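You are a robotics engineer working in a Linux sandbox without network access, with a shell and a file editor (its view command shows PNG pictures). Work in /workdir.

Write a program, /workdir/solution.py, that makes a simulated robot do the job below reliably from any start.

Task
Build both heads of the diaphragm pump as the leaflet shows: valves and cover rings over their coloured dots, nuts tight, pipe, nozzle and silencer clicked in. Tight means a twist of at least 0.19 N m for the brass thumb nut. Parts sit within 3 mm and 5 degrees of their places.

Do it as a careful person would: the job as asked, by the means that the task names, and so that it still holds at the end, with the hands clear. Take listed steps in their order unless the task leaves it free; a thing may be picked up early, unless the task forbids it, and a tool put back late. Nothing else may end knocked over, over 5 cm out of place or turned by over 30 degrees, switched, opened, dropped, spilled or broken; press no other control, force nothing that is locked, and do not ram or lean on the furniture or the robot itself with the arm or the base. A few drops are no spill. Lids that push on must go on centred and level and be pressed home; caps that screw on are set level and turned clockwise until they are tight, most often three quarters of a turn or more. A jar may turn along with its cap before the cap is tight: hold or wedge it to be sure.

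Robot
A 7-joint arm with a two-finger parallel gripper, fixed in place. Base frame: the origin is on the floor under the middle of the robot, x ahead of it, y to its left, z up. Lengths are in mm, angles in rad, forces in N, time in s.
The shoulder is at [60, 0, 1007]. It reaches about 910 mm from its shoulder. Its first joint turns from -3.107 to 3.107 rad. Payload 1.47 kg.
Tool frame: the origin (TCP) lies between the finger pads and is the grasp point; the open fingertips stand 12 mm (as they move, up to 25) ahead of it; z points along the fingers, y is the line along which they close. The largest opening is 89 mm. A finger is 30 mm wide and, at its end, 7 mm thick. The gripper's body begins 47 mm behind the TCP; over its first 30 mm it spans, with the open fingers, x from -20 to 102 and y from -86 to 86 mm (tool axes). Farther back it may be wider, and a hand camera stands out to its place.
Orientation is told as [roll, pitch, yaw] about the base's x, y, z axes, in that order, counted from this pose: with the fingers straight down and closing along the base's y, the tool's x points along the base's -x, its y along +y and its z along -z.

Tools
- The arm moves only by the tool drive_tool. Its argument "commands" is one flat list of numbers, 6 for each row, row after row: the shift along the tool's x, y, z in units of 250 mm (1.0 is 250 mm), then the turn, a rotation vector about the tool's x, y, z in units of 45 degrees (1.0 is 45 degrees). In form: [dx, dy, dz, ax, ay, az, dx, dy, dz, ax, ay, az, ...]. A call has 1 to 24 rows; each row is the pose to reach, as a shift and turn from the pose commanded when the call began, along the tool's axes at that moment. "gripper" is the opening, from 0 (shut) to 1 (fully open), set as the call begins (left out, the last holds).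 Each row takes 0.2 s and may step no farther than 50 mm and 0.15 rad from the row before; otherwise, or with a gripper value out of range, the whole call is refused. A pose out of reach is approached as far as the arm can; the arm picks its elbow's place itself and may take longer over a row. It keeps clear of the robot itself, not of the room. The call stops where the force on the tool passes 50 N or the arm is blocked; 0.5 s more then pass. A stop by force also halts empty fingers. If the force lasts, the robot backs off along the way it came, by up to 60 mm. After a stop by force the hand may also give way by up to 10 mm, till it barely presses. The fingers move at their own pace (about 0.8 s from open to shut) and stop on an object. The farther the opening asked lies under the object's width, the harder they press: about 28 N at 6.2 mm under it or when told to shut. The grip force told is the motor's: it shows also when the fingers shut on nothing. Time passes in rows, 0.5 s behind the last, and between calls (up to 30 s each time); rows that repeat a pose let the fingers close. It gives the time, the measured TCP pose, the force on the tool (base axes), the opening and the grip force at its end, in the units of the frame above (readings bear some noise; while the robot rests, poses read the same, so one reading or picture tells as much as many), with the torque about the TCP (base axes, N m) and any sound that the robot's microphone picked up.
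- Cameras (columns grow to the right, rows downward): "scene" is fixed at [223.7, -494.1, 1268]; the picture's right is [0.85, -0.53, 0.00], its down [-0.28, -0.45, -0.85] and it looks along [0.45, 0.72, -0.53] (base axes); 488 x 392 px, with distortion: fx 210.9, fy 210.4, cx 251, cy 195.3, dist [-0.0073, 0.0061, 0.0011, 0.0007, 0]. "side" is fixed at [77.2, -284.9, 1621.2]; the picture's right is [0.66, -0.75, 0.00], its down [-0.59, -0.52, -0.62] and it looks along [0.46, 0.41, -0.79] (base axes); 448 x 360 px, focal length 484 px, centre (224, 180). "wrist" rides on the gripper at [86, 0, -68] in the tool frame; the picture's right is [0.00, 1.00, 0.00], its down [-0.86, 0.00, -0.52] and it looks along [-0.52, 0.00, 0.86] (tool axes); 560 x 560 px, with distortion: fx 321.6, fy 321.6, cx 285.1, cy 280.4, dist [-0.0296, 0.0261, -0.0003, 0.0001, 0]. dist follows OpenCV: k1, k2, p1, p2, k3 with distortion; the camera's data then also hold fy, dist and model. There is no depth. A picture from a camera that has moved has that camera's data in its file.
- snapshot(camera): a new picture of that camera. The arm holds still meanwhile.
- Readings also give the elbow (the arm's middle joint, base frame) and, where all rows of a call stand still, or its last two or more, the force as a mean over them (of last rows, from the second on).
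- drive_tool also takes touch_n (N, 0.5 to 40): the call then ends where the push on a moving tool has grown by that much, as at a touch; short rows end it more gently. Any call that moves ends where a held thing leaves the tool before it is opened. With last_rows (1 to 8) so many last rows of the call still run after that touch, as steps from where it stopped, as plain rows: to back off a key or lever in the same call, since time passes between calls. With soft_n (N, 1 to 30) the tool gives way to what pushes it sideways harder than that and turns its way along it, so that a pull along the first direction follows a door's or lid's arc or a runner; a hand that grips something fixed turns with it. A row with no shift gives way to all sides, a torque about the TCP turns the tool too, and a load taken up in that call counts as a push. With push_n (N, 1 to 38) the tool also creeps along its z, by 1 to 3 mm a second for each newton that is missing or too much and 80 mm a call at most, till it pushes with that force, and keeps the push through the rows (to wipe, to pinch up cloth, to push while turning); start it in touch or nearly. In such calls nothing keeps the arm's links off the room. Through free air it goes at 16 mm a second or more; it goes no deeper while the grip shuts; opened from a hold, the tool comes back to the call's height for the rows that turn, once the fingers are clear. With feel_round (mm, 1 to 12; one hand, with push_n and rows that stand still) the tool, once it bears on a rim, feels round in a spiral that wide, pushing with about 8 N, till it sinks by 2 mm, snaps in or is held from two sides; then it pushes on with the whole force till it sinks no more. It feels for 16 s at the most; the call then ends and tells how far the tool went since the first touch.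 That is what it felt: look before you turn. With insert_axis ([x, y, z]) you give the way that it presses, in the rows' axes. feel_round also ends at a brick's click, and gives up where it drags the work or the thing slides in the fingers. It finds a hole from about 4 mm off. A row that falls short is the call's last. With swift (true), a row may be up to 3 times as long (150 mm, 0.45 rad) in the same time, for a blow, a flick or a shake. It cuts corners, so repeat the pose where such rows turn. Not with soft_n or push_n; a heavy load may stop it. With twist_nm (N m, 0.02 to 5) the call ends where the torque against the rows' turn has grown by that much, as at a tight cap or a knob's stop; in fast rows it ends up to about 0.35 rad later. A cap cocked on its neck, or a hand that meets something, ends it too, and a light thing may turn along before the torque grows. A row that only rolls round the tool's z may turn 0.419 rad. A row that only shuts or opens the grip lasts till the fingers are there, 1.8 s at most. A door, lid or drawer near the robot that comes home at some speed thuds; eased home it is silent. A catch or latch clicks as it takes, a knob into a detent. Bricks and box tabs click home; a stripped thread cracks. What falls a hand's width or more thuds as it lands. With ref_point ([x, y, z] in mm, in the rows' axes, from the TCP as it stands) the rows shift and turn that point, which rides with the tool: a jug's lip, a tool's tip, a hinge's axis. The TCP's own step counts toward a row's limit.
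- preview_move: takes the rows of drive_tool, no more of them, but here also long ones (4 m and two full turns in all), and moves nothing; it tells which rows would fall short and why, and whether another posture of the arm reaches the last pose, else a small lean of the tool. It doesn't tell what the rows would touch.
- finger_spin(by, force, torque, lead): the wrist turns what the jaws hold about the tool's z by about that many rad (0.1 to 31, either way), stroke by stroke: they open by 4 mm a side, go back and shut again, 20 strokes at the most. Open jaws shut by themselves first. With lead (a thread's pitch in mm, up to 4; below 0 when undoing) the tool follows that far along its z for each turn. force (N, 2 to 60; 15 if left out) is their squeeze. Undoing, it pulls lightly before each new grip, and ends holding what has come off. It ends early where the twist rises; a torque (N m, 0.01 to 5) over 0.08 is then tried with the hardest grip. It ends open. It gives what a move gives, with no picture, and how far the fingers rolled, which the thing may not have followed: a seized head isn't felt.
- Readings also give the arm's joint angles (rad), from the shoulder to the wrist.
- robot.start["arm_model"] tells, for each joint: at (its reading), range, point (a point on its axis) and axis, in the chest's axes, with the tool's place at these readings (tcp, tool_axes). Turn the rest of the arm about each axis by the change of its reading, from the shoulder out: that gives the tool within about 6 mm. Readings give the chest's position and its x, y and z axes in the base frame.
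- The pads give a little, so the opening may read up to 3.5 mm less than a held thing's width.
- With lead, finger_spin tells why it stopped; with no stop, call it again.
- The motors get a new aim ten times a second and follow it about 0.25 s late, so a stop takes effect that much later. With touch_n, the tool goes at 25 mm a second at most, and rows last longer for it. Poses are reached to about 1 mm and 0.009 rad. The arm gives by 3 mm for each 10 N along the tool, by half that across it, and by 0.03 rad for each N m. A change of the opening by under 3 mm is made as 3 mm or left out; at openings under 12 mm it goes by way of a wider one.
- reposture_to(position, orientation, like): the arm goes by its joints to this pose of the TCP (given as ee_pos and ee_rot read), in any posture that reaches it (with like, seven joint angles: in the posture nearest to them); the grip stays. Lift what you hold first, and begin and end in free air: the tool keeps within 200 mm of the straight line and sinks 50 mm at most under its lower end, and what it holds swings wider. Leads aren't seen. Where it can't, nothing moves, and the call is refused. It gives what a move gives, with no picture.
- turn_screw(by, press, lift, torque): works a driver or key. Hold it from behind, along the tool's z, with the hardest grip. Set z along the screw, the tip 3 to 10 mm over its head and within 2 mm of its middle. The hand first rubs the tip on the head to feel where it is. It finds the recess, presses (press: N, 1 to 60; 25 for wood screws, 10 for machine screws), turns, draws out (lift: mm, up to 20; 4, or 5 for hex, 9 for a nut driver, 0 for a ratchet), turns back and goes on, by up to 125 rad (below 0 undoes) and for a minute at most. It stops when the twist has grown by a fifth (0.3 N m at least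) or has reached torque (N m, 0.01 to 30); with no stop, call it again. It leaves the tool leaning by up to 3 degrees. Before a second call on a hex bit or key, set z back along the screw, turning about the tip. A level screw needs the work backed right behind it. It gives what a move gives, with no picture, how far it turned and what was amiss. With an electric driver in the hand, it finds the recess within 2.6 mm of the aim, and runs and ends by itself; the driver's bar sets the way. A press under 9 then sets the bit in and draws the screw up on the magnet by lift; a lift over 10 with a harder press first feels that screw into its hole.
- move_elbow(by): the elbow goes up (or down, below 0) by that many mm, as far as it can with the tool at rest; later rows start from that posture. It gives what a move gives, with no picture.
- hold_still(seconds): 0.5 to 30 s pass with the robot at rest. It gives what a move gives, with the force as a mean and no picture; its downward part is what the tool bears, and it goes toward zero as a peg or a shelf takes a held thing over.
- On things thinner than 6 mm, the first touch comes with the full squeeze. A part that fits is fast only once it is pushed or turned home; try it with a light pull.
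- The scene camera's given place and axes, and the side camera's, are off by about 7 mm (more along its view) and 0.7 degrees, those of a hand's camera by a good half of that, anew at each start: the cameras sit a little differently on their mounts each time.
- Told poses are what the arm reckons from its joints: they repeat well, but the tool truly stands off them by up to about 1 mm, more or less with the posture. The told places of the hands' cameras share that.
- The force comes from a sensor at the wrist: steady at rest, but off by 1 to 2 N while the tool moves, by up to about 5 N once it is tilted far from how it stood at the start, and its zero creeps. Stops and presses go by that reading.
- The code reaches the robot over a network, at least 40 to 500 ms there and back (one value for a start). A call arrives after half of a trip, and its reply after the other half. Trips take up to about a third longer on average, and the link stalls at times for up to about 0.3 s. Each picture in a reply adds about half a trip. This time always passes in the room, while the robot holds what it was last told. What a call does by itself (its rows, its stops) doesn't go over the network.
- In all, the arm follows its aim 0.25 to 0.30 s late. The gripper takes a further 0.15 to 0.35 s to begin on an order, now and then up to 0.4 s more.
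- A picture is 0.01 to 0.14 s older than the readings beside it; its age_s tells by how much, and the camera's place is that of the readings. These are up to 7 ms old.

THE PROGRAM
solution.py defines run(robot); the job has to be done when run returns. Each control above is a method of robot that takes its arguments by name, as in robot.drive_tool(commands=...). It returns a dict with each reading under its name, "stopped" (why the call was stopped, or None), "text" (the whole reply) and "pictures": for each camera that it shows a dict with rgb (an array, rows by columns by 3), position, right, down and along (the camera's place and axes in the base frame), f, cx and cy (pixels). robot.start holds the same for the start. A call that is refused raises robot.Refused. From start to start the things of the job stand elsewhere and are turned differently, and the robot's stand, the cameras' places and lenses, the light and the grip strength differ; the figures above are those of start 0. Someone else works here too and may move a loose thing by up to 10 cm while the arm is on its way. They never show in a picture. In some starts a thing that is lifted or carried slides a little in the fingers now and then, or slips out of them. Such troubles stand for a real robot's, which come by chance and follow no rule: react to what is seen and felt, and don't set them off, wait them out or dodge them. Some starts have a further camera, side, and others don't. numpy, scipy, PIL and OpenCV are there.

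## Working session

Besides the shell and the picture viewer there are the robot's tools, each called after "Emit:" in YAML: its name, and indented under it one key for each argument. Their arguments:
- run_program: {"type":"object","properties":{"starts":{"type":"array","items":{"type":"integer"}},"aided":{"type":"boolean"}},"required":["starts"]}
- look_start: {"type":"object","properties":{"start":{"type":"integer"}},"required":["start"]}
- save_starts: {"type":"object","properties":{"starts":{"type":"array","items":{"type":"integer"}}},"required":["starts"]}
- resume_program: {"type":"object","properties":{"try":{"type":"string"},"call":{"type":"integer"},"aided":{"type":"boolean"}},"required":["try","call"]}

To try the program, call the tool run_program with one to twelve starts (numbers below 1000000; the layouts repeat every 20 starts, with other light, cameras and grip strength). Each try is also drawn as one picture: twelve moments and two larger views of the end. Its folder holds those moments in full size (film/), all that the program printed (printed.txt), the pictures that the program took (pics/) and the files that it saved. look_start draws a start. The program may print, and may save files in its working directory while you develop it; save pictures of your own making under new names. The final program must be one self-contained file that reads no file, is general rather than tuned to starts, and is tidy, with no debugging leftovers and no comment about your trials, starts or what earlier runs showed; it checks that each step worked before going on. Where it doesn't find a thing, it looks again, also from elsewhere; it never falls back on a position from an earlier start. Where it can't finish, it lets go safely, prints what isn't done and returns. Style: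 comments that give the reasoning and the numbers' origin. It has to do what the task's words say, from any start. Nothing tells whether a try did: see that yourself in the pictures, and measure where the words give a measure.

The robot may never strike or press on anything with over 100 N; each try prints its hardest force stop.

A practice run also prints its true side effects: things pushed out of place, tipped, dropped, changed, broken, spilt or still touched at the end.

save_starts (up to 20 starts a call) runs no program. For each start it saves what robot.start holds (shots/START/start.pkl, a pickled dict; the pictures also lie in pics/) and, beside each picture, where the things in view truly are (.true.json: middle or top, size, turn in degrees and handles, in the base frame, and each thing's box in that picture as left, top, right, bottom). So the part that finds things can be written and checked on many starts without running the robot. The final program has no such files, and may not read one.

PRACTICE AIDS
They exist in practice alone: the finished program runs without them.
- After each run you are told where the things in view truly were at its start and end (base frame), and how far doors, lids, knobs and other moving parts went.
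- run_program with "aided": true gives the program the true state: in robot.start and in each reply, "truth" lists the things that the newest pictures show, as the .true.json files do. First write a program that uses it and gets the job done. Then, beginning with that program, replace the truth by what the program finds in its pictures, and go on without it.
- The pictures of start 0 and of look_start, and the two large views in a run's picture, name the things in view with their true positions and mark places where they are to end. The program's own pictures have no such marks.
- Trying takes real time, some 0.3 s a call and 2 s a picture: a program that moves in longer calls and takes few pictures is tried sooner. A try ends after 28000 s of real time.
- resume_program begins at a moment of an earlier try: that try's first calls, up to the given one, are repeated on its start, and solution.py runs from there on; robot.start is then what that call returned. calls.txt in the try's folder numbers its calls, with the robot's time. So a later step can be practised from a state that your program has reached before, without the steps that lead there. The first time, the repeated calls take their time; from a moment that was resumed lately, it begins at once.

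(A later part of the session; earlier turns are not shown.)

View /workdir/tmp/mont040.png

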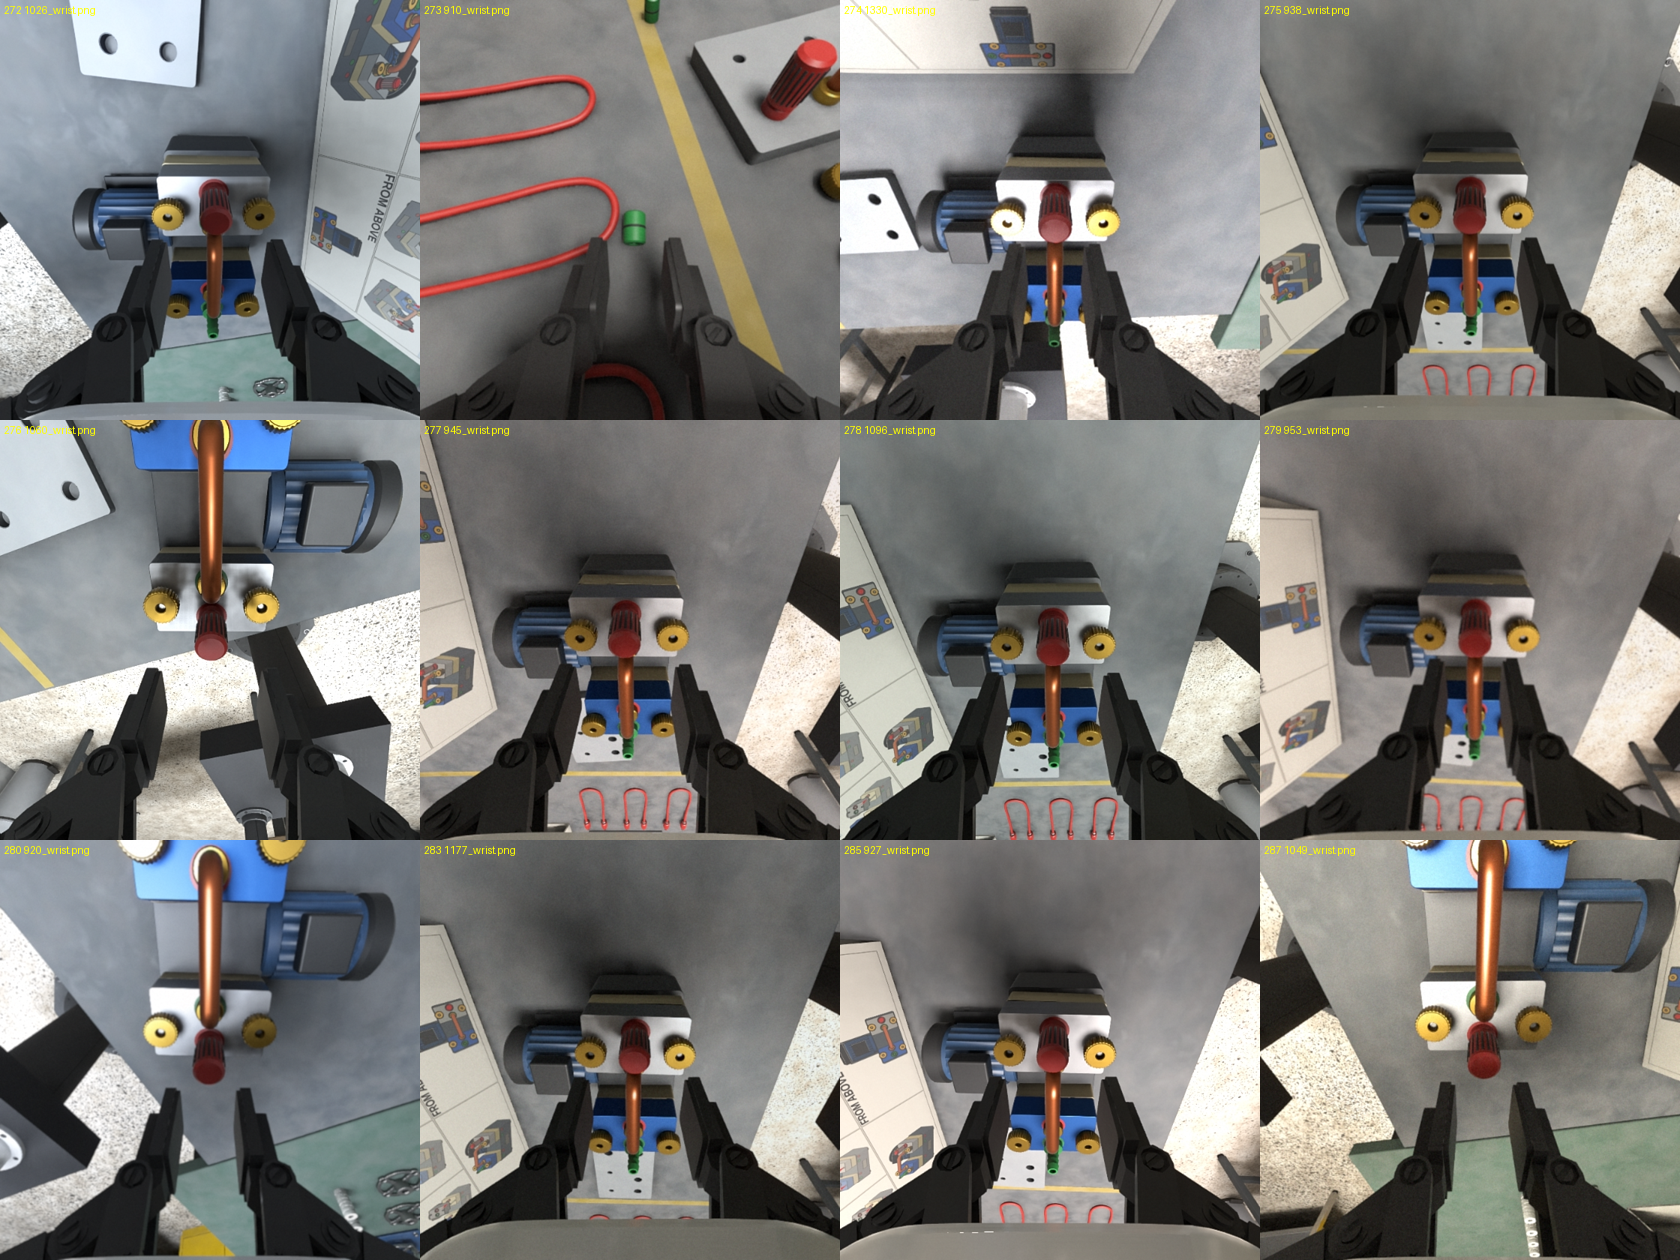

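```bash
cd /workdir && cat src/00_about.py src/50_planning.py src/60_bench.py
```

```text
"""Builds both heads of the diaphragm pump, in the leaflet's order.

1. Survey: the wrist camera looks over the bench from eight places. Things are
   found by their colours from above, and measured by fitting their edges. The
   crankcase also serves to calibrate the camera and the bench's height.
2. Each part is measured again, gripped, carried low to its seat and fed in by
   touch. Nuts are spun on up to a torque, and push fits pressed till they snap.
   A last picture checks that the part is home.
3. A part that has been moved or has slipped is looked for anew. It is then
   dragged into the open, stood up or set on a free spot, as the need is.

The wrist camera does all the seeing: the fixed ones are off by 7 mm, and a
plate has 0.7 mm of play on its studs.
"""



# ---------------------------------------------------------------------------
# Choosing grips
# ---------------------------------------------------------------------------

HOVER = 25      # mm between the fingertips and a part while the camera looks at it
# The robot's own column, as wide as it looks in the pictures.
COLUMN = (Shape([], post(30, 0, 0, 1100, 110)), np.eye(4))


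class Grip:
    """A way to hold a part: tool is the tool's pose in the part's frame, width what the fingers close on."""

    def __init__(self, kind, tool, width, margin, cost, is_upright=False, suits_fitting=False):
        self.kind, self.tool, self.width = kind, tool, width
        self.is_upright, self.suits_fitting = is_upright, suits_fitting
        self.opening, self.release = round(width + 2 * margin), round(width + 6)
        self.cost = cost + 0.4 * (6 - margin)

    def retreat(self, pose, room):
        """The shift that takes the fingertips room mm clear of the part at pose.

        It goes straight up, or else along the fingers, which may reach under the part.
        """
        tool = pose @ self.tool
        way = np.array([0, 0, 1.0]) if self.is_upright else -tool[:3, 2]
        depth = np.max((apply(pose, self.kind.shape.skin) - apply(tool, (0, 0, tip_reach(self.width)))) @ way)
        return frame(*way * (depth + room))


@lru_cache(maxsize=None)
def upright_grips(kind):
    """The grips from above, the best first. The fingers close along the part's x (the pipe's y).

    The cost rises as the hold gets shallower, more slanted or more off
    centre. Only the plates can be taken off centre or with a roll.
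    """
    grips = []
    rolls, alongs = ((0, -0.12, 0.12), (0, -25, 25)) if kind.is_plate else ((0,), (0,))
    yaws = (0,) if kind is PIPE else (PI / 2, -PI / 2) if kind.period == 2 * PI else (PI / 2,)
    pitches = np.arange(-5, 6) * 0.15
    for tips, margin, pitch, roll, along, yaw in product(kind.tips, (6, 3), pitches, rolls, alongs, yaws):
        # A rolled hand keeps its lower finger 2 mm off the bench.
        height = max(tips, 2 + abs(np.sin(roll)) * (kind.width / 2 + margin + 7))
        # A pitched hand moves sideways till the part is near the fingertips' lower corner.
        shift = along + np.clip(27 * pitch, -8, 8)
        tool = tool_pose((0, 0, height), yaw, pitch, roll) @ frame(shift, 0, -tip_reach(kind.width))
        cost = 0.15 * (height - kind.tips[0]) + 6 * abs(pitch) + 20 * abs(roll) + 0.06 * abs(along)
        # A nut is spun about the tool's axis, so it has to be held square.
        suits_fitting = roll == 0 and along == 0 and abs(pitch) < (0.1 if kind is NUT else 0.2)
        grips.append(Grip(kind, tool, kind.width, margin, cost, True, suits_fitting))
    return sorted(grips, key=lambda grip: grip.cost)


def hold_grips(kind):
    """The grips from all round the holds; the hold lies depth mm up the pad and across mm off its middle."""
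    for (point, axis, width), angle in product(kind.holds, np.arange(0, 2 * PI, 0.1)):
        hold = frame(*point) @ tilted(0, PI / 4 * axis) @ tool_pose((0, 0, 0), PI / 2, angle)
        off_centre = np.linalg.norm(point - kind.middle) / kind.radius
        for across, depth, margin in product((0, -5, 5, -8, 8, -11, 11), (3.5, 5, 8, 13), (6, 3)):
            tool = hold.copy()
            tool[:3, 3] = apply(hold, (across, 0, depth - tip_reach(width)))
            yield Grip(kind, tool, width, margin, 8 + 2 * off_centre + 6 / depth + 0.06 * abs(across))


def lean_cost(tool, width, bench):
    """How awkward the hand's lean is; infinite if its shut fingers or its camera would touch the bench."""
    if tool[2, 2] > -0.3 or abs(tool[2, 1]) > 0.35:
        return np.inf
    lowest = tool[2, 3] + np.min(hand_corners(round(width)) @ tool[2, :3]) - bench
    return 2 * np.arccos(min(-tool[2, 2], 1)) ** 4 + np.exp(1.2 - lowest) if lowest > 1.2 else np.inf


def passes_part(grip):
    """Whether the hand gets past the part itself, and the fingers then meet only its hold."""
    skin = apply(inverse(grip.tool), grip.kind.shape.skin)
    swept = np.vstack([skin + (0, 0, way) for way in range(0, 60, 6)])
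    return grip.is_upright or not (hand_shape(grip.opening).distances(swept, 2)
                                   or hand_shape(round(grip.width + 3)).distances(skin, 0.5))


class Site:
    """A place where the hand takes or leaves a part, with the things round it.

    frames are those of the part that its symmetry makes equal, spent the tool poses that have been tried.
    """

    def __init__(self, kind, pose, obstacles, bench, seat=None, spent=()):
        self.kind, self.pose, self.obstacles, self.bench = kind, pose, obstacles, bench
        self.seat, self.spent = seat, spent
        self.frames = [pose @ frame(yaw=yaw) for yaw in np.arange(0, 2 * PI - 0.01, kind.period or PI / 24)]
        if kind.is_reversible and lean_of(pose) > 0.1:
            self.frames += [turned @ kind.flip for turned in self.frames]
        top = apply(pose, kind.shape.skin)[:, 2].max()
        self.target = np.r_[apply(pose, kind.middle)[:2], pose[2, 3] + seat.entry - kind.below + 1 if seat else top]
        self.neighbours = [thing for thing in obstacles if clearance(apply(pose, kind.shape.corners), [thing], 50) < 50]
        self.rated = {}

    def pose_cost(self, tool, gap):
        """How awkward a tool pose is; infinite if it is out of reach or the hand would touch something.

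        Everything stands on the bench, so the way straight down to a free pose is free too.
        The camera should see the target from 30 mm higher, and a spent pose is a last resort.
        Shut fingers only drag a part in, so they need less reach in reserve than a grip.
        """
        if not is_easy(tool, 8 if gap else 2):
            return np.inf
        room = clearances(arm_points(tool, gap), self.obstacles, 14)
        if np.any(room < 1):
            return np.inf
        eye = apply(raised(tool, 30), MOUNT[:3, 3])
        hidden = any(shape.hides(apply(inverse(pose), [self.target]), apply(inverse(pose), eye), 0)[0]
                     for shape, pose in self.obstacles)
        tries = sum(apart(tool, other) < 20 and np.abs(tool - other)[:3, :3].max() < 0.35 for other in self.spent)
        joints, stretch = posture(tool)
        strain = (joints[6] / 2.7) ** 4 + max(stretch - LONGEST, 0)
        return 3 * np.sum(np.exp(-room / 4)) + strain + 3 * hidden + 8 * tries

    def cost_of(self, grip, pose):
        tool, gap = pose @ grip.tool, grip.release if self.seat else grip.opening
        cost = lean_cost(tool, grip.width, self.bench)
        # Most grips fail at the fingertips, which are quick to test.
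        if cost == np.inf or clearance(apply(tool, fingertip_points(gap)), self.neighbours, 1) < 1:
            return np.inf
        cost += self.pose_cost(tool, gap)
        if cost < np.inf and not grip.is_upright:
            cost += self.pose_cost(grip.retreat(pose, HOVER) @ tool, gap) / 4
        return cost

    def rate(self, grip):
        """The cost of the grip here, and the part's frame in which it costs that."""
        if grip not in self.rated:
            self.rated[grip] = min(((self.cost_of(grip, pose), pose) for pose in self.frames), key=itemgetter(0))
        return self.rated[grip]


def dragging_poses(site):
    """Costs and tool poses in which the shut fingertips rest on the part's top; the best first.

    Near its middle, the part is least likely to tip. Its near edge serves at the end of the arm's reach.
    """
    skin, rated = apply(site.pose, site.kind.shape.skin), []
    top = skin[skin[:, 2] > site.target[2] - 2.5]
    outward = frame(*site.target, bearing(site.target))
    for x, y in ((0, 0), (0.5, 0), (0, 0.5), (-0.5, 0), (0, -0.5), (-0.8, 0)):
        spot = top[np.argmin(np.linalg.norm(top - apply(outward, site.kind.radius * np.array([x, y, 0])), axis=1))]
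        for yaw, pitch, roll in product(np.arange(24) * PI / 12, np.arange(-4, 5) * 0.3, np.arange(-2, 3) * 0.3):
            tool = tool_pose((0, 0, 0), yaw, pitch, roll)
            tips = apply(tool, fingertip_points(0))
            tool = frame(*spot - tips[tips[:, 2] < tips[:, 2].min() + 1.5].mean(axis=0)) @ tool
            if apply(tool, hand_corners(0))[:, 2].min() > spot[2] - 3:
                cost = 2 * np.arccos(min(-tool[2, 2], 1)) ** 4 + 16 * (x * x + y * y)
                rated.append((cost + site.pose_cost(raised(tool, -2), 0), tool))
    return sorted((option for option in rated if option[0] < np.inf), key=itemgetter(0))


class Plan:
    """The best upright grip that suits all the sites; poses are the part's frames there."""

    def __init__(self, sites):
        self.sites, self.cost, self.grip, self.poses = sites, np.inf, None, []
        is_fitting = any(site.seat for site in sites)
        for grip in upright_grips(sites[0].kind):
            if grip.suits_fitting or not is_fitting:
                cost = grip.cost
                for site in sites:
                    cost += site.rate(grip)[0] if cost < self.cost else 0
                if cost < self.cost:
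                    self.cost, self.grip, self.poses = cost, grip, [site.rate(grip)[1] for site in sites]


@lru_cache(maxsize=None)
def ways_to_rest(kind):
    """For each of its rests: all (cost, grip, part's frame) to hold it so over the origin of a bare bench."""
    grips, ways = upright_grips(kind) + list(hold_grips(kind)), []
    for tilts in kind.rests:
        rated = []
        for choice, tilt in enumerate(tilts):
            pose = resting(kind, tilted(tilt))
            rated += [(grip.cost + choice + lean_cost(turned @ grip.tool, grip.width, 0), grip, turned)
                      for turned in (pose, pose @ frame(yaw=PI)) for grip in grips]
        ways.append(sorted((way for way in rated if way[0] < np.inf), key=itemgetter(0)))
    return ways


def best_way(ways, site):
    """Of these ways to put a part down, the (grip, frame) that best suits taking it at site, or None."""
    least, best = np.inf, None
    for cost, grip, pose in ways:
        if cost < least and cost + site.rate(grip)[0] < least and passes_part(grip):
            least, best = cost + site.rate(grip)[0], (grip, pose)
    return best


@lru_cache(maxsize=None)
def turning_grips(kind, rest):
    """The best few grips to turn the part from that rest to the one before it, where nothing is in the way.

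    A quarter turn needs the whole range of the hand: it leans about 60 degrees
    with the camera up, and about 30 with the camera down.
    """
    after, before = ways_to_rest(kind)[rest - 1:rest + 1]
    onward = {grip: cost for cost, grip, _ in reversed(after)}
    both = sorted(((cost + onward[grip], grip) for cost, grip, _ in before if grip in onward), key=itemgetter(0))
    return list(islice((grip for _, grip in both if passes_part(grip)), 8))


# ---------------------------------------------------------------------------
# What stands where
# ---------------------------------------------------------------------------

class Part:
    """A part that is not fitted yet; pocket is its place on the tray, as long as it stands there."""

    def __init__(self, kind, pose, pocket=None):
        self.kind, self.pose, self.pocket = kind, pose, pocket
        self.is_fast = False        # whether it has been screwed tight or has snapped in
        self.pressings = 0

    @property
    def is_upright(self):
        return lean_of(self.pose) < 0.1


def assembly_of(seats):
    shape = CASE
    for seat in seats:
        shape = shape.joined(seat.kind.shape, seat.offset)
    return shape


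class Bench:
    """The poses of the crankcase, the tray, the leaflet and the parts.

    The loose parts' poses are known; the lost ones have the pose where they were last, or None.
    """

    def __init__(self):
        self.steps, self.fitted = leaflet_steps(), []
        self.z, self.case, self.tray, self.leaflets = BENCH_Z, None, None, []
        self.is_measured = False        # whether z and the camera have been calibrated
        self.loose, self.lost = [Part(kind, None, np.array([x, y, TRAY_H])) for kind, x, y in POCKETS], []
        self.first_views, self.first_things, self.work_area = None, None, None
        self.searched = []      # places where a close look has found nothing
        self.barred = []        # poses at which a part could not be put down
        self.spent = []         # tool poses in which a grip has failed, or a drag has been tried

    def open_seats(self):
        """Those of the first step that is not done."""
        steps = ([seat for seat in step if seat not in self.fitted] for step in self.steps)
        return next((seats for seats in steps if seats), [])

    def things(self, without=None, fitted=None):
        """The shapes and poses of all that the hand can pass over."""
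        things = ([(assembly_of(self.fitted if fitted is None else fitted), self.case), (TRAY, self.tray)]
                  + [(part.kind.shape, part.pose) for part in self.loose if part is not without])
        return [(shape, pose) for shape, pose in things if pose is not None]

    def walls(self):
        """What the hand has to go round."""
        return [(LEAFLET, pose) for pose in self.leaflets] + [COLUMN]

    def obstacles(self, without=None, fitted=None):
        return self.things(without, fitted) + self.walls()

    def middles(self, wanted=None):
        """Those of the loose and the fitted parts, or of one kind of them."""
        known = ([(part.kind, part.pose) for part in self.loose]
                 + [(seat.kind, self.case @ seat.pose) for seat in self.fitted])
        return np.array([apply(pose, kind.middle) for kind, pose in known if wanted in (None, kind)]).reshape(-1, 3)

    def take(self, part):
        self.loose, self.lost = ([other for other in parts if other is not part] for parts in (self.loose, self.lost))
        part.pocket = None

    def lose(self, part, pose):
        self.take(part)
        part.pose = pose
        self.lost.append(part)

    def leave(self, part, pose):
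        self.take(part)
        part.pose = pose
        self.loose.append(part)

    # -- Reading a survey ---------------------------------------------------

    def find_case(self, views, correction):
        """Tries where it stood before, then the places that look like it, with the plates that it bears.

        The arm's errors differ with its posture, so each survey gets a camera
        correction of its own, which is returned.
        """
        plates = [item for seat in self.fitted if seat.kind.is_plate
                  for item in shifted(seat.kind.patches, seat.offset)]
        pattern = Pattern(CASE_PATCHES + plates, DECK + 20 * bool(plates), 4, 2 * PI, (0.6, 1, 1), border=3)
        guesses = [pose for _, pose in candidates(views, pattern, self.z, 0.3)[:40]]
        for guess in guesses if self.case is None else [self.case] + guesses:
            found, case, share = calibrate(views, assembly_of(self.fitted), guess, correction, 1)
            log("   case?", guess[:2, 3], np.degrees(yaw_of(guess)), share, found[:3, 3])  #DEV
            # The pump shows over 0.8 of its edges, other places under 0.3.
            if share > 0.55:
                # A close look is better than a survey, which may be 3 mm off.
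                if self.case is None or apart(case, self.case) > 4 or abs(yaw_of(inverse(case) @ self.case)) > 0.02:
                    self.case = frame(*case[:2, 3], self.z, yaw_of(case))
                return found
        raise Trouble("the crankcase was not found")

    def find_tray(self, views):
        """Finds the leaflet, and the tray with the parts that stand in it."""
        others = [(assembly_of(self.fitted), self.case)]
        self.leaflets = find_leaflet(views, self.z, others, self.case) or self.leaflets
        others += self.walls()
        parts, shape, patches = [part for part in self.loose if part.pocket is not None], TRAY, TRAY_PATCHES
        for part in parts:
            shape = shape.joined(part.kind.shape, part.pocket)
            patches = patches + shifted(part.kind.patches, part.pocket)
        known = Fit(views, shape, self.tray, [3, 3, 0, 0, 0, 0.03], others) if self.tray is not None else None
        found = [(known.share, known.pose)] if known and known.share > 0.6 else find(
            views, shape, Pattern(patches, TRAY_H + 5, 4, 2 * PI), self.z, others, [self.case])
        if not found:
            raise Trouble("the tray was not found")
        self.tray = found[0][1]
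        for part in parts:
            part.pose = self.tray @ frame(*part.pocket)

    def standing(self, views, kind):
        """Merits and poses of what looks like an upright part of that kind, and is not on the map."""
        return find(views, kind.shape, kind.pattern, self.z, self.obstacles(), (self.case, self.tray))

    def find_parts(self, views):
        """Finds the parts as they were laid out; the larger go first, since they bear spots like the small ones."""
        wanted = [seat.kind for step in self.steps for seat in step]
        for kind in (BLUE_COVER, SILVER_COVER, BLOCK, NUT, GREEN_VALVE, RED_VALVE):
            log("  find", kind.name)  #DEV
            poses = [pose for _, pose in self.standing(views, kind)[:wanted.count(kind)]]
            self.loose += [Part(kind, pose) for pose in poses]
            self.lost += [Part(kind, None) for _ in range(wanted.count(kind) - len(poses))]
        self.first_views, self.first_things = views, self.things()
        # Whatever lies within the ring of these things is bench.
        corners = [apply(pose, (s * 210, 0, 0))[:2] for pose in self.leaflets for s in SIDES]
        self.work_area = cv2.convexHull(np.float32([pose[:2, 3] for _, pose in self.first_things] + corners))

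    def check_parts(self, views):
        """Gives up the parts that a later survey doesn't show in their places."""
        for part in list(self.loose):
            fit = Fit(views, part.kind.shape, part.pose, [2, 2, 0, 0, 0, 0.02], self.obstacles(part),
                      level_pivot(part.kind, part.pose), (3, 2, 1.5))
            log("   check", part.kind.name, part.pose[:2, 3], fit.step[:2], fit.share, fit.count)  #DEV
            if fit.share < 0.5 or np.linalg.norm(fit.step[:2]) > 4:
                self.lose(part, part.pose)

    def likely_feet(self, views, part):
        """Where to look for a lost part, the likeliest place first.

        That is where it seems to stand, or where its colours show now and didn't
        at first, on the bench or on top of something, not far from where it was last.
        """
        pattern, things = part.kind.pattern, self.things()
        scores, yaws = match_pattern(views, pattern, self.z, things + self.walls(), things)
        first_things = self.first_things
        before, _ = match_pattern(self.first_views, pattern, self.z, first_things + self.walls(), first_things)
        scores -= 0.5 * np.maximum(cv2.dilate(before, np.ones((5, 5))), 0)
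        last = None
        rated = [(merit - 0.8, pose[:3, 3]) for merit, pose in self.standing(views, part.kind)]
        if part.pose is not None:
            last = foot_of(part.kind, part.pose)
            last[2] = min(last[2], ground(last[:1], last[1:2], self.z, things)[0])
            seats = [self.case @ seat.pose for seat in self.open_seats() if seat.kind is part.kind]
            rated += [(0.3, last)] + [(0.6, foot_of(part.kind, seat)) for seat in seats if apart(seat, part.pose) < 8]
        twins = self.middles(part.kind)[:, :2]
        for score, pose in peaks(scores, yaws, pattern, self.z, 0.15):
            if remoteness(pose, (self.case, self.tray)) < 0.5 and is_vacant(pose[:2, 3], twins):
                foot = np.r_[pose[:2, 3], ground(pose[:1, 3], pose[1:2, 3], self.z, things)]
                rated.append((score - (0 if last is None else np.linalg.norm(foot - last) / 800), foot))
        rated = [(score - 0.3 * sum(np.linalg.norm(foot - other) < 8 for other in self.searched), foot)
                 for score, foot in rated]
        log("   likely", part.kind.name, [(round(float(a), 2), b.round().tolist()) for a, b in sorted(rated, key=itemgetter(0), reverse=True)[:5]])  #DEV
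        return [foot for _, foot in sorted(rated, key=itemgetter(0), reverse=True)]

    # -- Choosing the next move ---------------------------------------------

    def site_of(self, part, fitted=None):
        return Site(part.kind, part.pose, self.obstacles(part, fitted), self.z, spent=self.spent)

    def seat_site(self, seat, part):
        return Site(seat.kind, self.case @ seat.pose, self.obstacles(part), self.z, seat)

    def seat_under(self, part):
        """The open seat that the part has already entered, or None."""
        for seat in self.open_seats():
            off = inverse(self.case @ seat.pose) @ part.pose
            is_turned = part.kind.period and abs(wrap(yaw_of(off) * 2 * PI / part.kind.period)) > 0.2
            if (seat.kind is part.kind and part.is_upright and not is_turned
                    and np.linalg.norm(off[:2, 3]) < 3.5 and off[2, 3] < seat.rest + 2.5):
                return seat
        return None

    def choose(self):
        """A part for an open seat, and the plan to fit it (None if it has to be moved aside first).

        A fallen part goes first; then the one nearest to the crankcase, since
        the heads will only grow over it. One that is awkward to take waits till its neighbours are gone.
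        """
        seats = self.open_seats()
        parts = sorted((part for part in self.loose if any(seat.kind is part.kind for seat in seats)),
                       key=lambda part: (part.is_upright, clearance(part.pose[None, :3, 3], [(CASE, self.case)], 1000)))
        if not parts:
            raise Trouble(f"no {seats[0].kind.name} was found")
        options = []
        for part in parts:
            source = self.site_of(part)
            plan = min((Plan([source, self.seat_site(seat, part)]) for seat in seats if seat.kind is part.kind),
                       key=lambda plan: plan.cost)
            if not plan.grip and (not part.is_upright or Plan([source]).grip):
                return part, None
            if plan.grip and plan.grip.cost + source.rate(plan.grip)[0] < 4.5:
                return part, plan
            options.append((part, plan))
        part, plan = min(options, key=lambda option: option[1].cost)
        return part, plan if plan.grip else None

    def crowded_part(self):
        """A part that is clearly easier to take now than when its step comes, or None."""
        for number, step in enumerate(self.steps):
            built = [seat for earlier in self.steps[:number] for seat in earlier]
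            for part in self.loose:
                if part.pocket is None and part.kind in [seat.kind for seat in step]:
                    later = Plan([self.site_of(part, built)]).cost
                    if later > 3 and Plan([self.site_of(part)]).cost < later - 1:
                        return part
        return None

    def depth_inside(self, point):
        return cv2.pointPolygonTest(self.work_area, (float(point[0]), float(point[1])), True)

    def free_spots(self, part):
        """Costs and poses of spots with room round them, well inside the work area and easy to reach."""
        obstacles, rated = self.obstacles(part), []
        for x, y in product(range(0, 700, 20), range(-600, 600, 20)):
            spot, inside = frame(x, y, self.z), self.depth_inside((x, y))
            if inside > 15 and 280 < radius_of(spot) < 640 and all(apart(spot, other) > 90 for other in self.barred):
                room = clearance(np.array([[x, y, self.z + 10]]), obstacles, min(inside + 60, 110))
                if room > part.kind.radius + 6:
                    rated.append((0.001 * apart(spot, part.pose) - 0.05 * room, spot))
        spots = []
        for cost, spot in sorted(rated, key=itemgetter(0)):
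            if all(apart(spot, other) > 45 for _, other in spots):
                spots.append((cost, spot))
        return spots[:14]

    def place_for(self, part, grip, pose, rest=None):
        """The best place to leave the part from that grip, or None; pose is its frame over the bench's origin.

        With rest given, the next move counts too: fitting the part, or turning it further.
        """
        seat = next(seat for step in self.steps for seat in step if seat.kind is part.kind and seat not in self.fitted)
        obstacles, target = self.obstacles(part), self.seat_site(seat, part)
        sites = [(cost, Site(part.kind, spot @ frame(yaw=yaw) @ pose, obstacles, self.z))
                 for cost, spot in self.free_spots(part) for yaw in np.arange(16) * PI / 8]
        rated = sorted(((cost + site.cost_of(grip, site.pose), site) for cost, site in sites), key=itemgetter(0))
        rated, options = [(cost, site) for cost, site in rated if cost < np.inf], []
        for cost, site in rated if rest is not None else ():
            if len(options) < 6:
                cost += (min(site.rate(onward)[0] for onward in turning_grips(part.kind, rest)) if rest
                         else Plan([site, target]).cost)
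                options += [(cost, site)] if cost < np.inf else []
        return min(options or rated, key=itemgetter(0))[1].pose if rated else None

    def plan_aside(self, part):
        """A grip, and the part's frames where it lies and on a free spot; or None if it can't be taken.

        It ends as nearly upright as one grip can turn it.
        """
        source = self.site_of(part)
        for rest, ways in enumerate(ways_to_rest(part.kind)):
            grip, pose = best_way(ways, source) or (None, None)
            end = self.place_for(part, grip, pose, rest) if grip else None
            if end is not None:
                log("   aside plan", rest, grip.cost, source.rate(grip)[0], grip.width, [np.degrees(tool_angles(q @ grip.tool)).round() for q in (source.rate(grip)[1], end)])  #DEV
                return grip, source.rate(grip)[1], end
        return None

    def ways_out(self, site):
        """Merits and level shifts that slide a part toward the open and into easy reach, the best first.

        It may glide along what it lies against, but not into it, nor out of the work area.
        Across its axis, a round part would roll out from under the fingers.
        """
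        skin, rated = apply(site.pose, site.kind.shape.skin), []
        least_room, least_depth = clearance(skin, site.obstacles, 1) - 1.5, min(self.depth_inside(site.target), 15) - 2
        for angle in np.arange(16) * PI / 8:
            way = np.array([np.cos(angle), np.sin(angle), 0])
            merit = 0 if site.kind.is_plate else 5 * abs(way @ site.pose[:3, 2])
            for length in range(10, 81, 10):
                room, end = clearance(skin + length * way, site.obstacles, 50), site.target + length * way
                if room < least_room or self.depth_inside(end) < least_depth:
                    break
                strain = max(abs(radius_of(frame(*end)) - 460) - 180, 0)
                rated.append((merit + 0.3 * room + 0.05 * length - 0.1 * strain, length * way))
        return sorted(rated, key=itemgetter(0), reverse=True)

    def plan_drag(self, part):
        """The tool's poses before and after it drags the part by its top, or None."""
        site, least, best = self.site_of(part), np.inf, None
        starts = dragging_poses(site)[:60]
        for (merit, shift), (cost, start) in product(self.ways_out(site), starts):
            way = [frame(*share * shift) @ raised(start, -2) for share in (1, 0.5, 0.75, 0.25)]
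            if cost - merit < least and all(site.pose_cost(tool, 0) < np.inf for tool in way):
                least, best = cost - merit, (start, frame(*shift) @ start)
        return best

    def neighbours(self, part):
        """The loose parts that may keep the fingers off it, the nearest first."""
        skin = apply(part.pose, part.kind.shape.skin)
        rated = [(clearance(skin, [(other.kind.shape, other.pose)], 40), other) for other in self.loose]
        return [other for room, other in sorted(rated, key=itemgetter(0)) if room < 40 and other is not part]
```

```bash
cd /workdir && cat > tmp/mont040b.py <<'EOF'
import glob, os, re
from PIL import Image, ImageDraw
runs = ['runs/040_start276','runs/040_start280','runs/040_start287']
W=330
m = Image.new('RGB',(W*5,W*3))
for i,r in enumerate(runs):
    fs = sorted(glob.glob(r+'/pics/*_wrist.png'), key=lambda f:int(os.path.basename(f).split('_')[0]))
    for j,f in enumerate(fs[-7:-2]):
        im = Image.open(f).convert('RGB').resize((W,W))
        ImageDraw.Draw(im).text((4,4), r[-3:]+' '+os.path.basename(f), fill=(255,255,0))
        m.paste(im,(j*W,i*W))
m.save('tmp/mont040b.png')
EOF
python3 tmp/mont040b.py; ls runs/040_start276 runs/040_start276/film
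```

```text
runs/040_start276:
calls.txt
film
film.png
pics
printed.txt
solution.py

runs/040_start276/film:
00_0s.png
01_55s.png
02_138s.png
03_219s.png
04_341s.png
05_518s.png
06_740s.png
07_969s.png
08_1238s.png
09_1599s.png
10_2066s.png
11_2535s.png
```

View /workdir/tmp/mont040b.png

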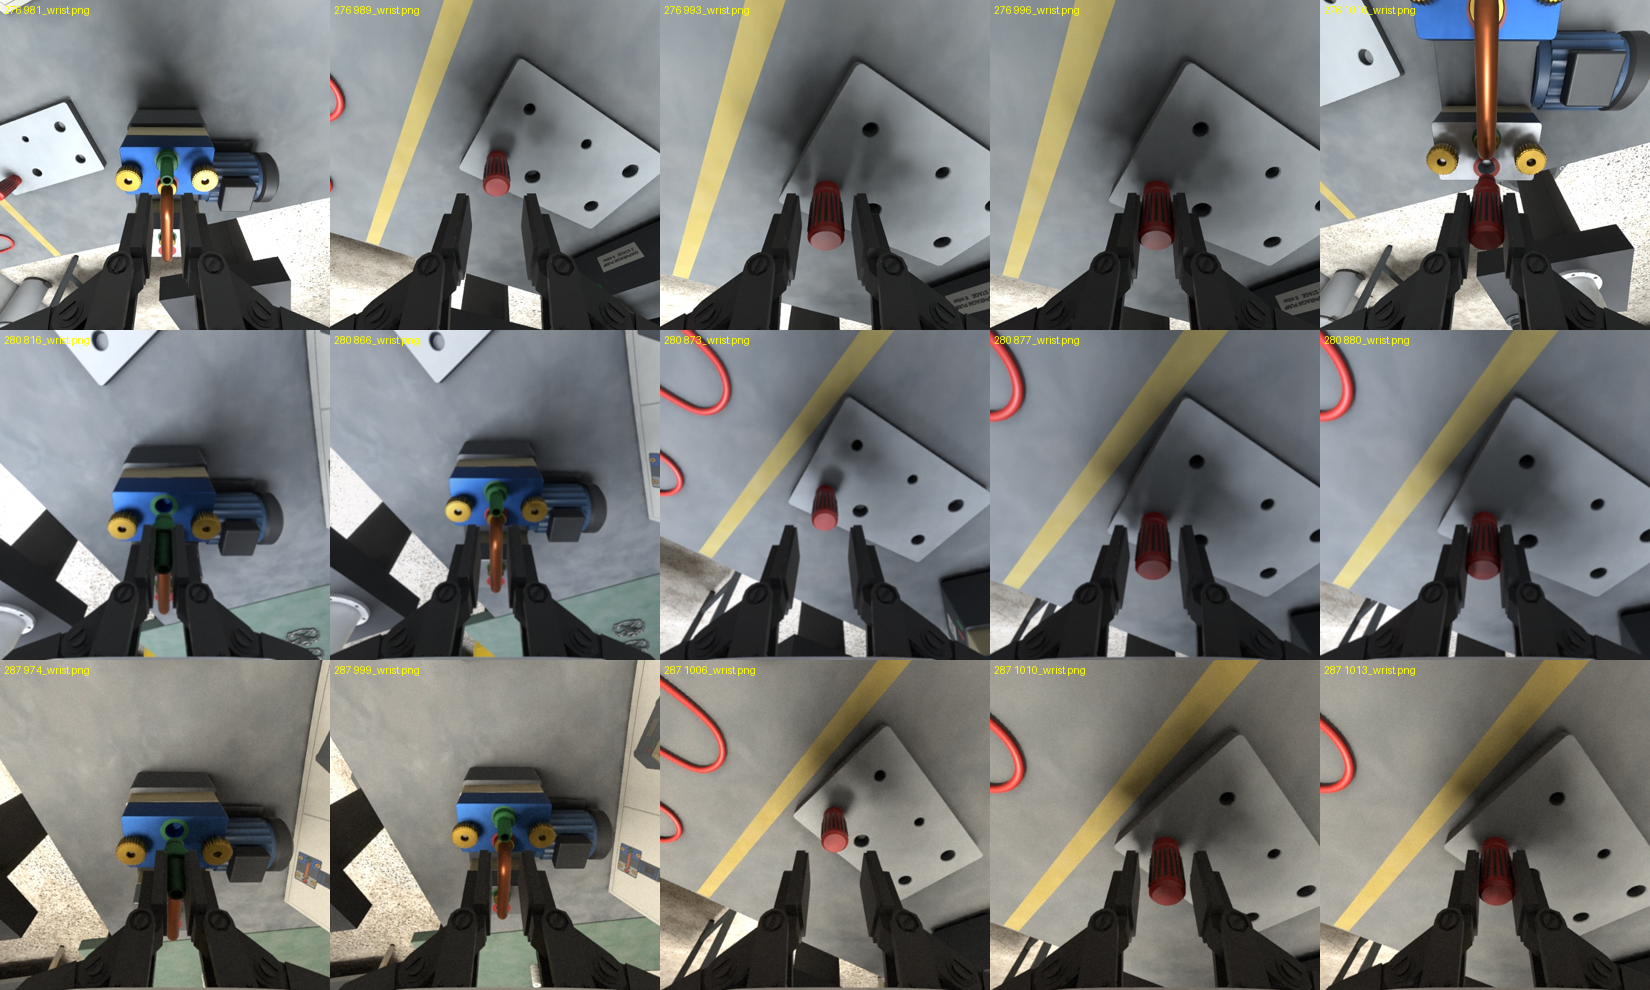

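```bash
cd /workdir && sed -n 1,330p src/70_building.py
```

```text
# ---------------------------------------------------------------------------
# Building the pump
# ---------------------------------------------------------------------------

# Where the camera looks down from: distance from the shoulder, bearing in
# degrees and the last joint's angle. Near the robot the hand is turned
# sideways, so that the fingers don't hide the bench's front edge.
SURVEY = [(400, 62, 1.3), (310, 22, 1.3), (310, -12, -1.3), (400, -42, -1.3),
          (610, -28, 0), (610, -3, 0), (610, 22, 0), (610, 47, 0)]
SURVEY_HEIGHT = 470.0
# Views of the crankcase from all round: distance, the last joint's angle and pitch.
CALIBRATION = [(260, -1.6, 0.54), (230, -1.9, -0.1), (230, 0, 0), (240, 1.9, -0.1), (230, 1.6, 0.5)]
# Views of a fallen part from four sides and from above: the last joint's angle and pitch.
ALL_ROUND = [(-2.3, -0.2), (-0.8, -0.2), (0.8, -0.2), (1.5, 0.5), (2.3, -0.2)]
ROOM = 18                       # mm kept from things on the way; three times what a swing may stray
TOLERANCE = 3.0                 # mm: the task's
# N m, call by call: a third over what the task calls tight. The pads slip
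# at about 0.3; where they do so sooner, a tenth over will do.
NUT_TORQUES = (0.25, 0.25, 0.25, 0.25, 0.21)
SNAP_FORCE = 47.0               # N: push fits take up to 45, and the arm stops at 50
PATIENCE = 20                   # moves in a row that fit no part; a trouble counts as three


class Builder:
    def __init__(self, robot):
        self.robot, self.arm, self.bench = robot, Arm(robot), Bench()
        self.part, self.grip = None, None       # the part in the fingers, and how it was taken
        self.held = None                        # its pose in the tool frame
        self.surveys, self.free_force = 0, np.zeros(3)

    # -- Getting about ------------------------------------------------------

    def moving_points(self, pose):
        points = arm_points(pose, self.arm.gap)
        return np.vstack([points, apply(pose @ self.held, self.part.kind.shape.skin)]) if self.part else points

    def clear_height(self, pose, things):
        """The tool's height, from this pose upward, at which the hand and its part pass clear of things.

        An empty hand keeps over the pump. A part is carried low, so that it wouldn't fall
        far, but higher than any loose part, since those may have been moved.
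        """
        floor = self.bench.z + (COVER_H + 10 if self.part else assembly_of(self.bench.fitted).top + 20)
        pose = raised(pose, max(floor - self.moving_points(pose)[:, 2].min(), 0))
        while clearance(self.moving_points(pose), things, ROOM) < ROOM:
            pose = raised(pose, 15)
        return pose[2, 3]

    def rise(self):
        arm = self.arm
        height = self.clear_height(arm.pose, self.bench.things())
        if height > arm.position[2] + 1:
            arm.go(within_reach(at_height(arm.aim, height)), 25)

    def corners_to(self, goal, level):
        """The way on the level. The hand straightens if its lean would strain the arm, and keeps off the leaflet."""
        def way():
            return [pose for ends in zip(corners, corners[1:]) for pose in path_between(*ends, 30)][:-1]

        corners = [within_reach(at_height(pose, level)) for pose in (self.arm.aim, goal)]
        if not all(map(is_easy, way())):
            corners[1:1] = [within_reach(tool_pose(pose[:3, 3], tool_angles(pose)[0])) for pose in corners]
        leaflets, middle = [(LEAFLET, pose) for pose in self.bench.leaflets], len(corners) // 2
        if any(clearance(self.moving_points(pose), leaflets, 15) < 15 for pose in way()):
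            corners[middle:middle] = [drawn_in(pose, max(radius_of(pose) - 480, 0))
                                      for pose in corners[middle - 1:middle + 1]]
        return corners

    def travel(self, goal, gap=None):
        """Up, across in steps that rise before what is in the way, and gently down to goal."""
        arm, things = self.arm, self.bench.things()
        self.rise()
        if gap is not None:
            arm.set_gap(gap)
        level = arm.position[2] if self.part else self.clear_height(at_height(arm.pose, self.bench.z), things)
        corners = self.corners_to(goal, level)
        for last, corner in zip(corners, corners[1:]):
            for pose in path_between(last, corner, 15):
                height = self.clear_height(at_height(pose, level), things)
                if height > level + 1:
                    if apart(arm.aim, last) > 5 or np.abs(arm.aim - last)[:3, :3].max() > 0.05:
                        arm.glide(within_reach(at_height(last, level)))
                    arm.go(within_reach(at_height(last, height)), 25)
                last, level = pose, max(level, height)
            arm.glide(within_reach(at_height(corner, level)))
        arm.go(goal, 20, touch_n=LIGHT_TOUCH + 1.5)

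    # -- Looking ------------------------------------------------------------

    def survey(self):
        """Maps the bench, and searches for the parts that are lost."""
        bench, views = self.bench, self.survey_views()
        correction = bench.find_case(views, self.arm.correction)
        if not bench.is_measured:
            self.calibrate(correction)
            for view in views:
                view.camera = view.told @ self.arm.correction
        bench.find_tray(views)
        if bench.first_views:
            bench.check_parts(views)
        else:
            bench.find_parts(views)
        check_map(self)  #DEV
        for part in list(bench.lost):
            for foot in bench.likely_feet(views, part)[:4]:
                if self.examine(part, foot):
                    break
                bench.searched.append(foot)

    def survey_views(self):
        """Each further survey looks from somewhat different places."""
        arm = self.arm
        nearer, turn = ((0, 0), (45, 9), (-25, -9))[self.surveys % 3]
        self.surveys += 1
        poses = []
        for radius, degrees, wrist in SURVEY:
            angle = np.radians(degrees + turn)
            point = np.r_[SHOULDER[:2] + (radius - nearer) * np.array([np.cos(angle), np.sin(angle)]), self.bench.z]
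            poses.append(aimed_at(point, SURVEY_HEIGHT, wrist, 0.54))
        self.rise()
        arm.glide(within_reach(tool_pose((*arm.position[:2], poses[0][2, 3]), tool_angles(arm.pose)[0])))
        arm.set_gap(0)
        views = []
        for pose in poses:
            arm.swing(pose)
            views.append(arm.look())
        return views

    def calibrate(self, correction):
        """Measures the wrist camera's mount and the bench's height on the crankcase."""
        arm, bench = self.arm, self.bench
        arm.set_gap(FULL_GAP)
        views = []
        for distance, wrist, pitch in CALIBRATION:
            arm.glide(aimed_at(bench.case[:3, 3] + (0, 0, 80), distance, wrist, pitch))
            views.append(arm.look())
        correction, case, share = calibrate(views, CASE, bench.case, correction, 20)
        log("calibrated", correction[:3, 3], case[:3, 3], np.degrees(yaw_of(case)), share)  #DEV
        if share < 0.6:
            raise Trouble("the camera could not be calibrated")
        arm.correction, bench.z, bench.case = correction, case[2, 3], frame(*case[:3, 3], yaw_of(case))
        bench.is_measured = True

    def look_round(self, foot, kind):
        """Close views from all round, each as near as the hand can get over a part that may stand on end."""
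        views, obstacles = [], self.bench.obstacles()
        for wrist, pitch in ALL_ROUND:
            for distance in np.arange(150 + 2 * kind.radius, 400, 25):
                pose = aimed_at(foot + (0, 0, kind.radius / 2), distance, wrist, pitch)
                points = arm_points(pose, FULL_GAP)
                if (is_easy(pose) and points[:, 2].min() > foot[2] + 2 * kind.radius + ROOM
                        and clearance(points, obstacles, ROOM) == ROOM):
                    self.travel(pose, FULL_GAP)
                    views.append(self.arm.look())
                    break
        return views

    def examine(self, part, foot):
        """Looks for a lost part near foot and measures how it lies. Returns whether it is there."""
        bench, kind = self.bench, part.kind
        views = self.look_round(foot, kind)
        if len(views) < 2:
            return False
        fit = locate(views, kind, foot, bench.z, bench.obstacles(), bench.middles())
        pose = settled(kind, fit.pose, bench.z)
        if kind.is_plate and not colours_suit(views, kind, pose):
            pose = pose @ frame(yaw=PI)
        is_there = (fit.share > 0.55 and fit.count > 40 and fit.stands_out() and colours_suit(views, kind, pose)
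                    and is_vacant(apply(pose, kind.middle), bench.middles()))
        log("EXAMINED", kind.name, foot, apply(pose, kind.middle), np.degrees(lean_of(pose)), fit.share, fit.count, len(views), is_there)  #DEV
        for view in views[:2]: overlay(view, [(kind.shape, pose, bench.obstacles())], f"examined{views.index(view)}")  #DEV
        if is_there:
            bench.leave(part, pose)
        return is_there

    def measure_held(self, view):
        """Measures how the held part has slid along the fingers. Returns whether it was seen.

        It may also tip about the line between the pads. One view can hardly
        tell that from its distance, so a tip counts only if it suits clearly better.
        """
        pads = inverse(self.held) @ frame(z=tip_reach(self.arm.gap) - 4)
        straight, tipped = (max((Fit([view], self.part.kind.shape, view.tool @ frame(z=slide) @ self.held,
                                     [0.08, 0.1, 2, 0.002, tip, 0.004], pivot=pads) for slide in (0, 3, 6, 9)),
                                key=lambda fit: fit.share) for tip in (0.002, 0.1))
        fit = tipped if tipped.share > straight.share + 0.12 else straight
        shape = self.part.kind.shape; log("  tipped?", tipped.step * DEG, tipped.share, straight.share)  #DEV
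        log("in hand", (inverse(view.tool) @ fit.pose - self.held)[:3, 3], fit.step[3:] * 57.3, fit.share, fit.count)  #DEV
        if fit.share < 0.5: overlay(view, [(shape, fit.pose, ())], "askew")  #DEV
        if fit.share > 0.4:
            self.held = inverse(view.tool) @ fit.pose
        return fit.share > 0.25

    def measure_seat(self, view, seat, others):
        """The seat's pose. Blocks and covers have 0.7 mm of play on the studs, so their holes are measured too."""
        bench = self.bench
        whole = Fit([view], assembly_of(bench.fitted), bench.case, [3, 3, 0.7, 0, 0, 0.02], others,
                    reaches=(8, 5, 3, 2, 1.5))
        log("pump", whole.step * DEG, whole.share, whole.count)  #DEV
        if whole.share < 0.4:
            overlay(view, [(assembly_of(bench.fitted), whole.pose, others)], "nocase")  #DEV
            raise Trouble("the crankcase is no longer where it was seen")
        bench.case = at_height(whole.pose, bench.z)
        origins, spread = [], [0.6, 0.6, 0, 0, 0, 0.004]
        for guide in seat.guides:
            rest = assembly_of(other for other in bench.fitted if other is not guide)
            fit = Fit([view], guide.kind.shape, whole.pose @ guide.pose, spread, [(rest, whole.pose), *others],
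                      reaches=(3, 2, 1.5))
            origins.append(apply(fit.pose, seat.offset - guide.offset))
            log("guide", fit.step * DEG, fit.share, fit.count)  #DEV
        if not seat.guides:
            rest = [(other.kind.shape, whole.pose @ other.pose) for other in bench.fitted]
            whole = Fit([view], CASE, whole.pose, spread, rest + list(others), reaches=(3, 2, 1.5))
            origins.append(apply(whole.pose, seat.offset))
            log("guide", whole.step * DEG, whole.share, whole.count)  #DEV
        return frame(*np.mean(origins, axis=0), yaw_of(whole.pose))

    def measure_seated(self, part, seat):
        """Measures a part that has been left in its seat. Returns its height over it."""
        bench, shape, view = self.bench, part.kind.shape, self.arm.look()
        target = self.measure_seat(view, seat, [(shape, part.pose)])
        others = [(assembly_of(bench.fitted), target @ inverse(seat.pose))]
        fit = max((Fit([view], shape, raised(target, lift), [0.4, 0.4, 3, 0, 0, 0.005], others) for lift in (0, 4, 8)),
                  key=lambda fit: fit.share)
        height = fit.pose[2, 3] - target[2, 3]
        log("SEATED", seat.kind.name, fit.step[:2], height, fit.share, fit.count)  #DEV
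        if fit.share < 0.5 or abs(height) > seat.rest + 2: overlay(view, [(shape, fit.pose, others)], "seated")  #DEV
        is_seen = fit.share >= 0.4 and colours_suit([view], part.kind, fit.pose)
        if not is_seen or not -TOLERANCE < height < seat.rest + TOLERANCE:
            bench.lose(part, part.pose)
            raise Trouble(f"the {part.kind.name} does not sit right")
        part.pose = fit.pose
        return height

    # -- Taking and leaving -------------------------------------------------

    def pick(self, part, grip, pose):
        """Takes the part, whose frame is at pose, and lifts it off the bench or out of its pocket."""
        arm, hover = self.arm, grip.retreat(pose, HOVER) @ pose @ grip.tool
        self.travel(hover, grip.opening)
        try:
            pose = self.close_on(part, grip, pose)
        except Trouble:
            self.bench.lose(part, pose)
            self.bench.spent.append(pose @ grip.tool)
            arm.set_gap(grip.opening)
            arm.move(hover, 5, touch_n=8)
            raise
        self.bench.take(part)
        self.part, self.grip, self.held = part, grip, inverse(arm.pose) @ pose
        part.pose, part.is_fast, arm.holds = pose, False, True
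        arm.go(raised(arm.aim, part.kind.below + 6), 4)

    def close_on(self, part, grip, pose):
        """Measures the part from where the hand hovers, and grips it. Returns its pose in the shut fingers."""
        arm, kind, others = self.arm, part.kind, self.bench.obstacles(part)
        pivot, turn = level_pivot(kind, pose), 0 if part.is_upright and not kind.period else 0.05
        views = [arm.look()]
        # The arm's height is off by up to a millimetre, which shows where the camera looks from the side.
        seen = max((Fit(views, kind.shape, pose, [4, 4, sag, 0, 0, turn], others, pivot, (12, 7, 4, 2, 1.5))
                    for sag in (0, 0.3)), key=lambda fit: fit.share - 0.15 * abs(fit.step[2]))
        log("seen", kind.name, seen.step * DEG, seen.share, seen.count, "grip", np.round(tool_angles(grip.tool), 2), grip.opening)  #DEV
        # In the hand's shadow, a dark part may show less than half of its edges.
        if not (seen.share > 0.5 or seen.stands_out()) or not colours_suit(views, kind, seen.pose):
            overlay(views[0], [(kind.shape, seen.pose, others)], "unseen")  #DEV
            raise Trouble(f"the {kind.name} is no longer where it was seen")
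        grasp = seen.pose @ grip.tool
        arm.go(grip.retreat(seen.pose, 8) @ grasp, 5, touch_n=LIGHT_TOUCH)
        # Low grips come within 2 mm of the bench, so the fingers may touch it at the very end.
        if arm.move(grasp, 4, touch_n=LIGHT_TOUCH) and np.linalg.norm(arm.position - grasp[:3, 3]) > 2:
            raise Trouble(f"the fingers met something on their way to the {kind.name}")
        # Two views from different heights tell the part's height, which one alone would mix up with its x.
        views.append(arm.look())
        seen = Fit(views, kind.shape, seen.pose, [1, 1, 0.7, 0, 0, turn], others, pivot)
        arm.set_gap(0)
        log("gripped", seen.step * DEG, seen.share, arm.gap, arm.force)  #DEV
        if abs(arm.gap - grip.width) > 3.5:
            raise Trouble(f"the fingers missed the {kind.name}")
        # The fingers push the part along the line on which they close.
        along_fingers = inverse(seen.pose) @ frame(*apply(seen.pose, kind.middle), tool_angles(arm.pose)[0])
        closed = Fit([arm.look()], kind.shape, seen.pose, [1, 2, 0, 0, 0, turn], others, along_fingers)
        log("closed", closed.step * DEG, closed.share)  #DEV
        return closed.pose

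    def let_go(self):
        """Opens just enough to draw back, and does so till the part can be seen."""
        arm, part = self.arm, self.part
        self.bench.leave(part, arm.pose @ self.held)
        self.part, arm.holds = None, False
        arm.set_gap(self.grip.release)
        arm.go(self.grip.retreat(part.pose, HOVER + 7) @ arm.aim, 10)

    def put_down(self, pose):
        """Sets the held part on the bench, by touch."""
        try:
            self.travel(raised(pose @ inverse(self.held), 15))
        except Trouble:
            self.bench.barred += [pose] if self.arm.holds else []
            raise
        self.measure_held(self.arm.look())
        self.free_force = self.arm.force
        self.arm.move(raised(pose @ inverse(self.held), -3), 1, touch_n=LIGHT_TOUCH)
        log("put down", (self.arm.pose @ self.held - pose)[:3, 3], self.arm.force)  #DEV
        self.relax()
        self.let_go()

    def move_aside(self, part):
        """Takes a part to a free spot and turns it toward upright; or a neighbour, if that keeps the fingers off it."""
        bench, wanted = self.bench, part
        for part in [wanted] + bench.neighbours(wanted):
            plan = bench.plan_aside(part)
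            if plan:
                break
        else:
            return self.drag_out(wanted)
        grip, start, end = plan
        log("ASIDE", part.kind.name, start[:2, 3], end[:2, 3], np.degrees([lean_of(start), lean_of(end)]))  #DEV
        is_sure = part.is_upright and grip.is_upright and lean_of(end) < 0.01 and not part.kind.below
        self.pick(part, grip, start)
        self.put_down(end)
        part.pose = settled(part.kind, part.pose, bench.z)
        if not is_sure:
            self.find_again(part, part.pose)

    def drag_out(self, part):
        """Slides a part that no grip gets at into the open; it slips on the bench sooner than under the fingertips."""
        arm, bench, pose, drag = self.arm, self.bench, part.pose, self.bench.plan_drag(part)
        if not drag:
```

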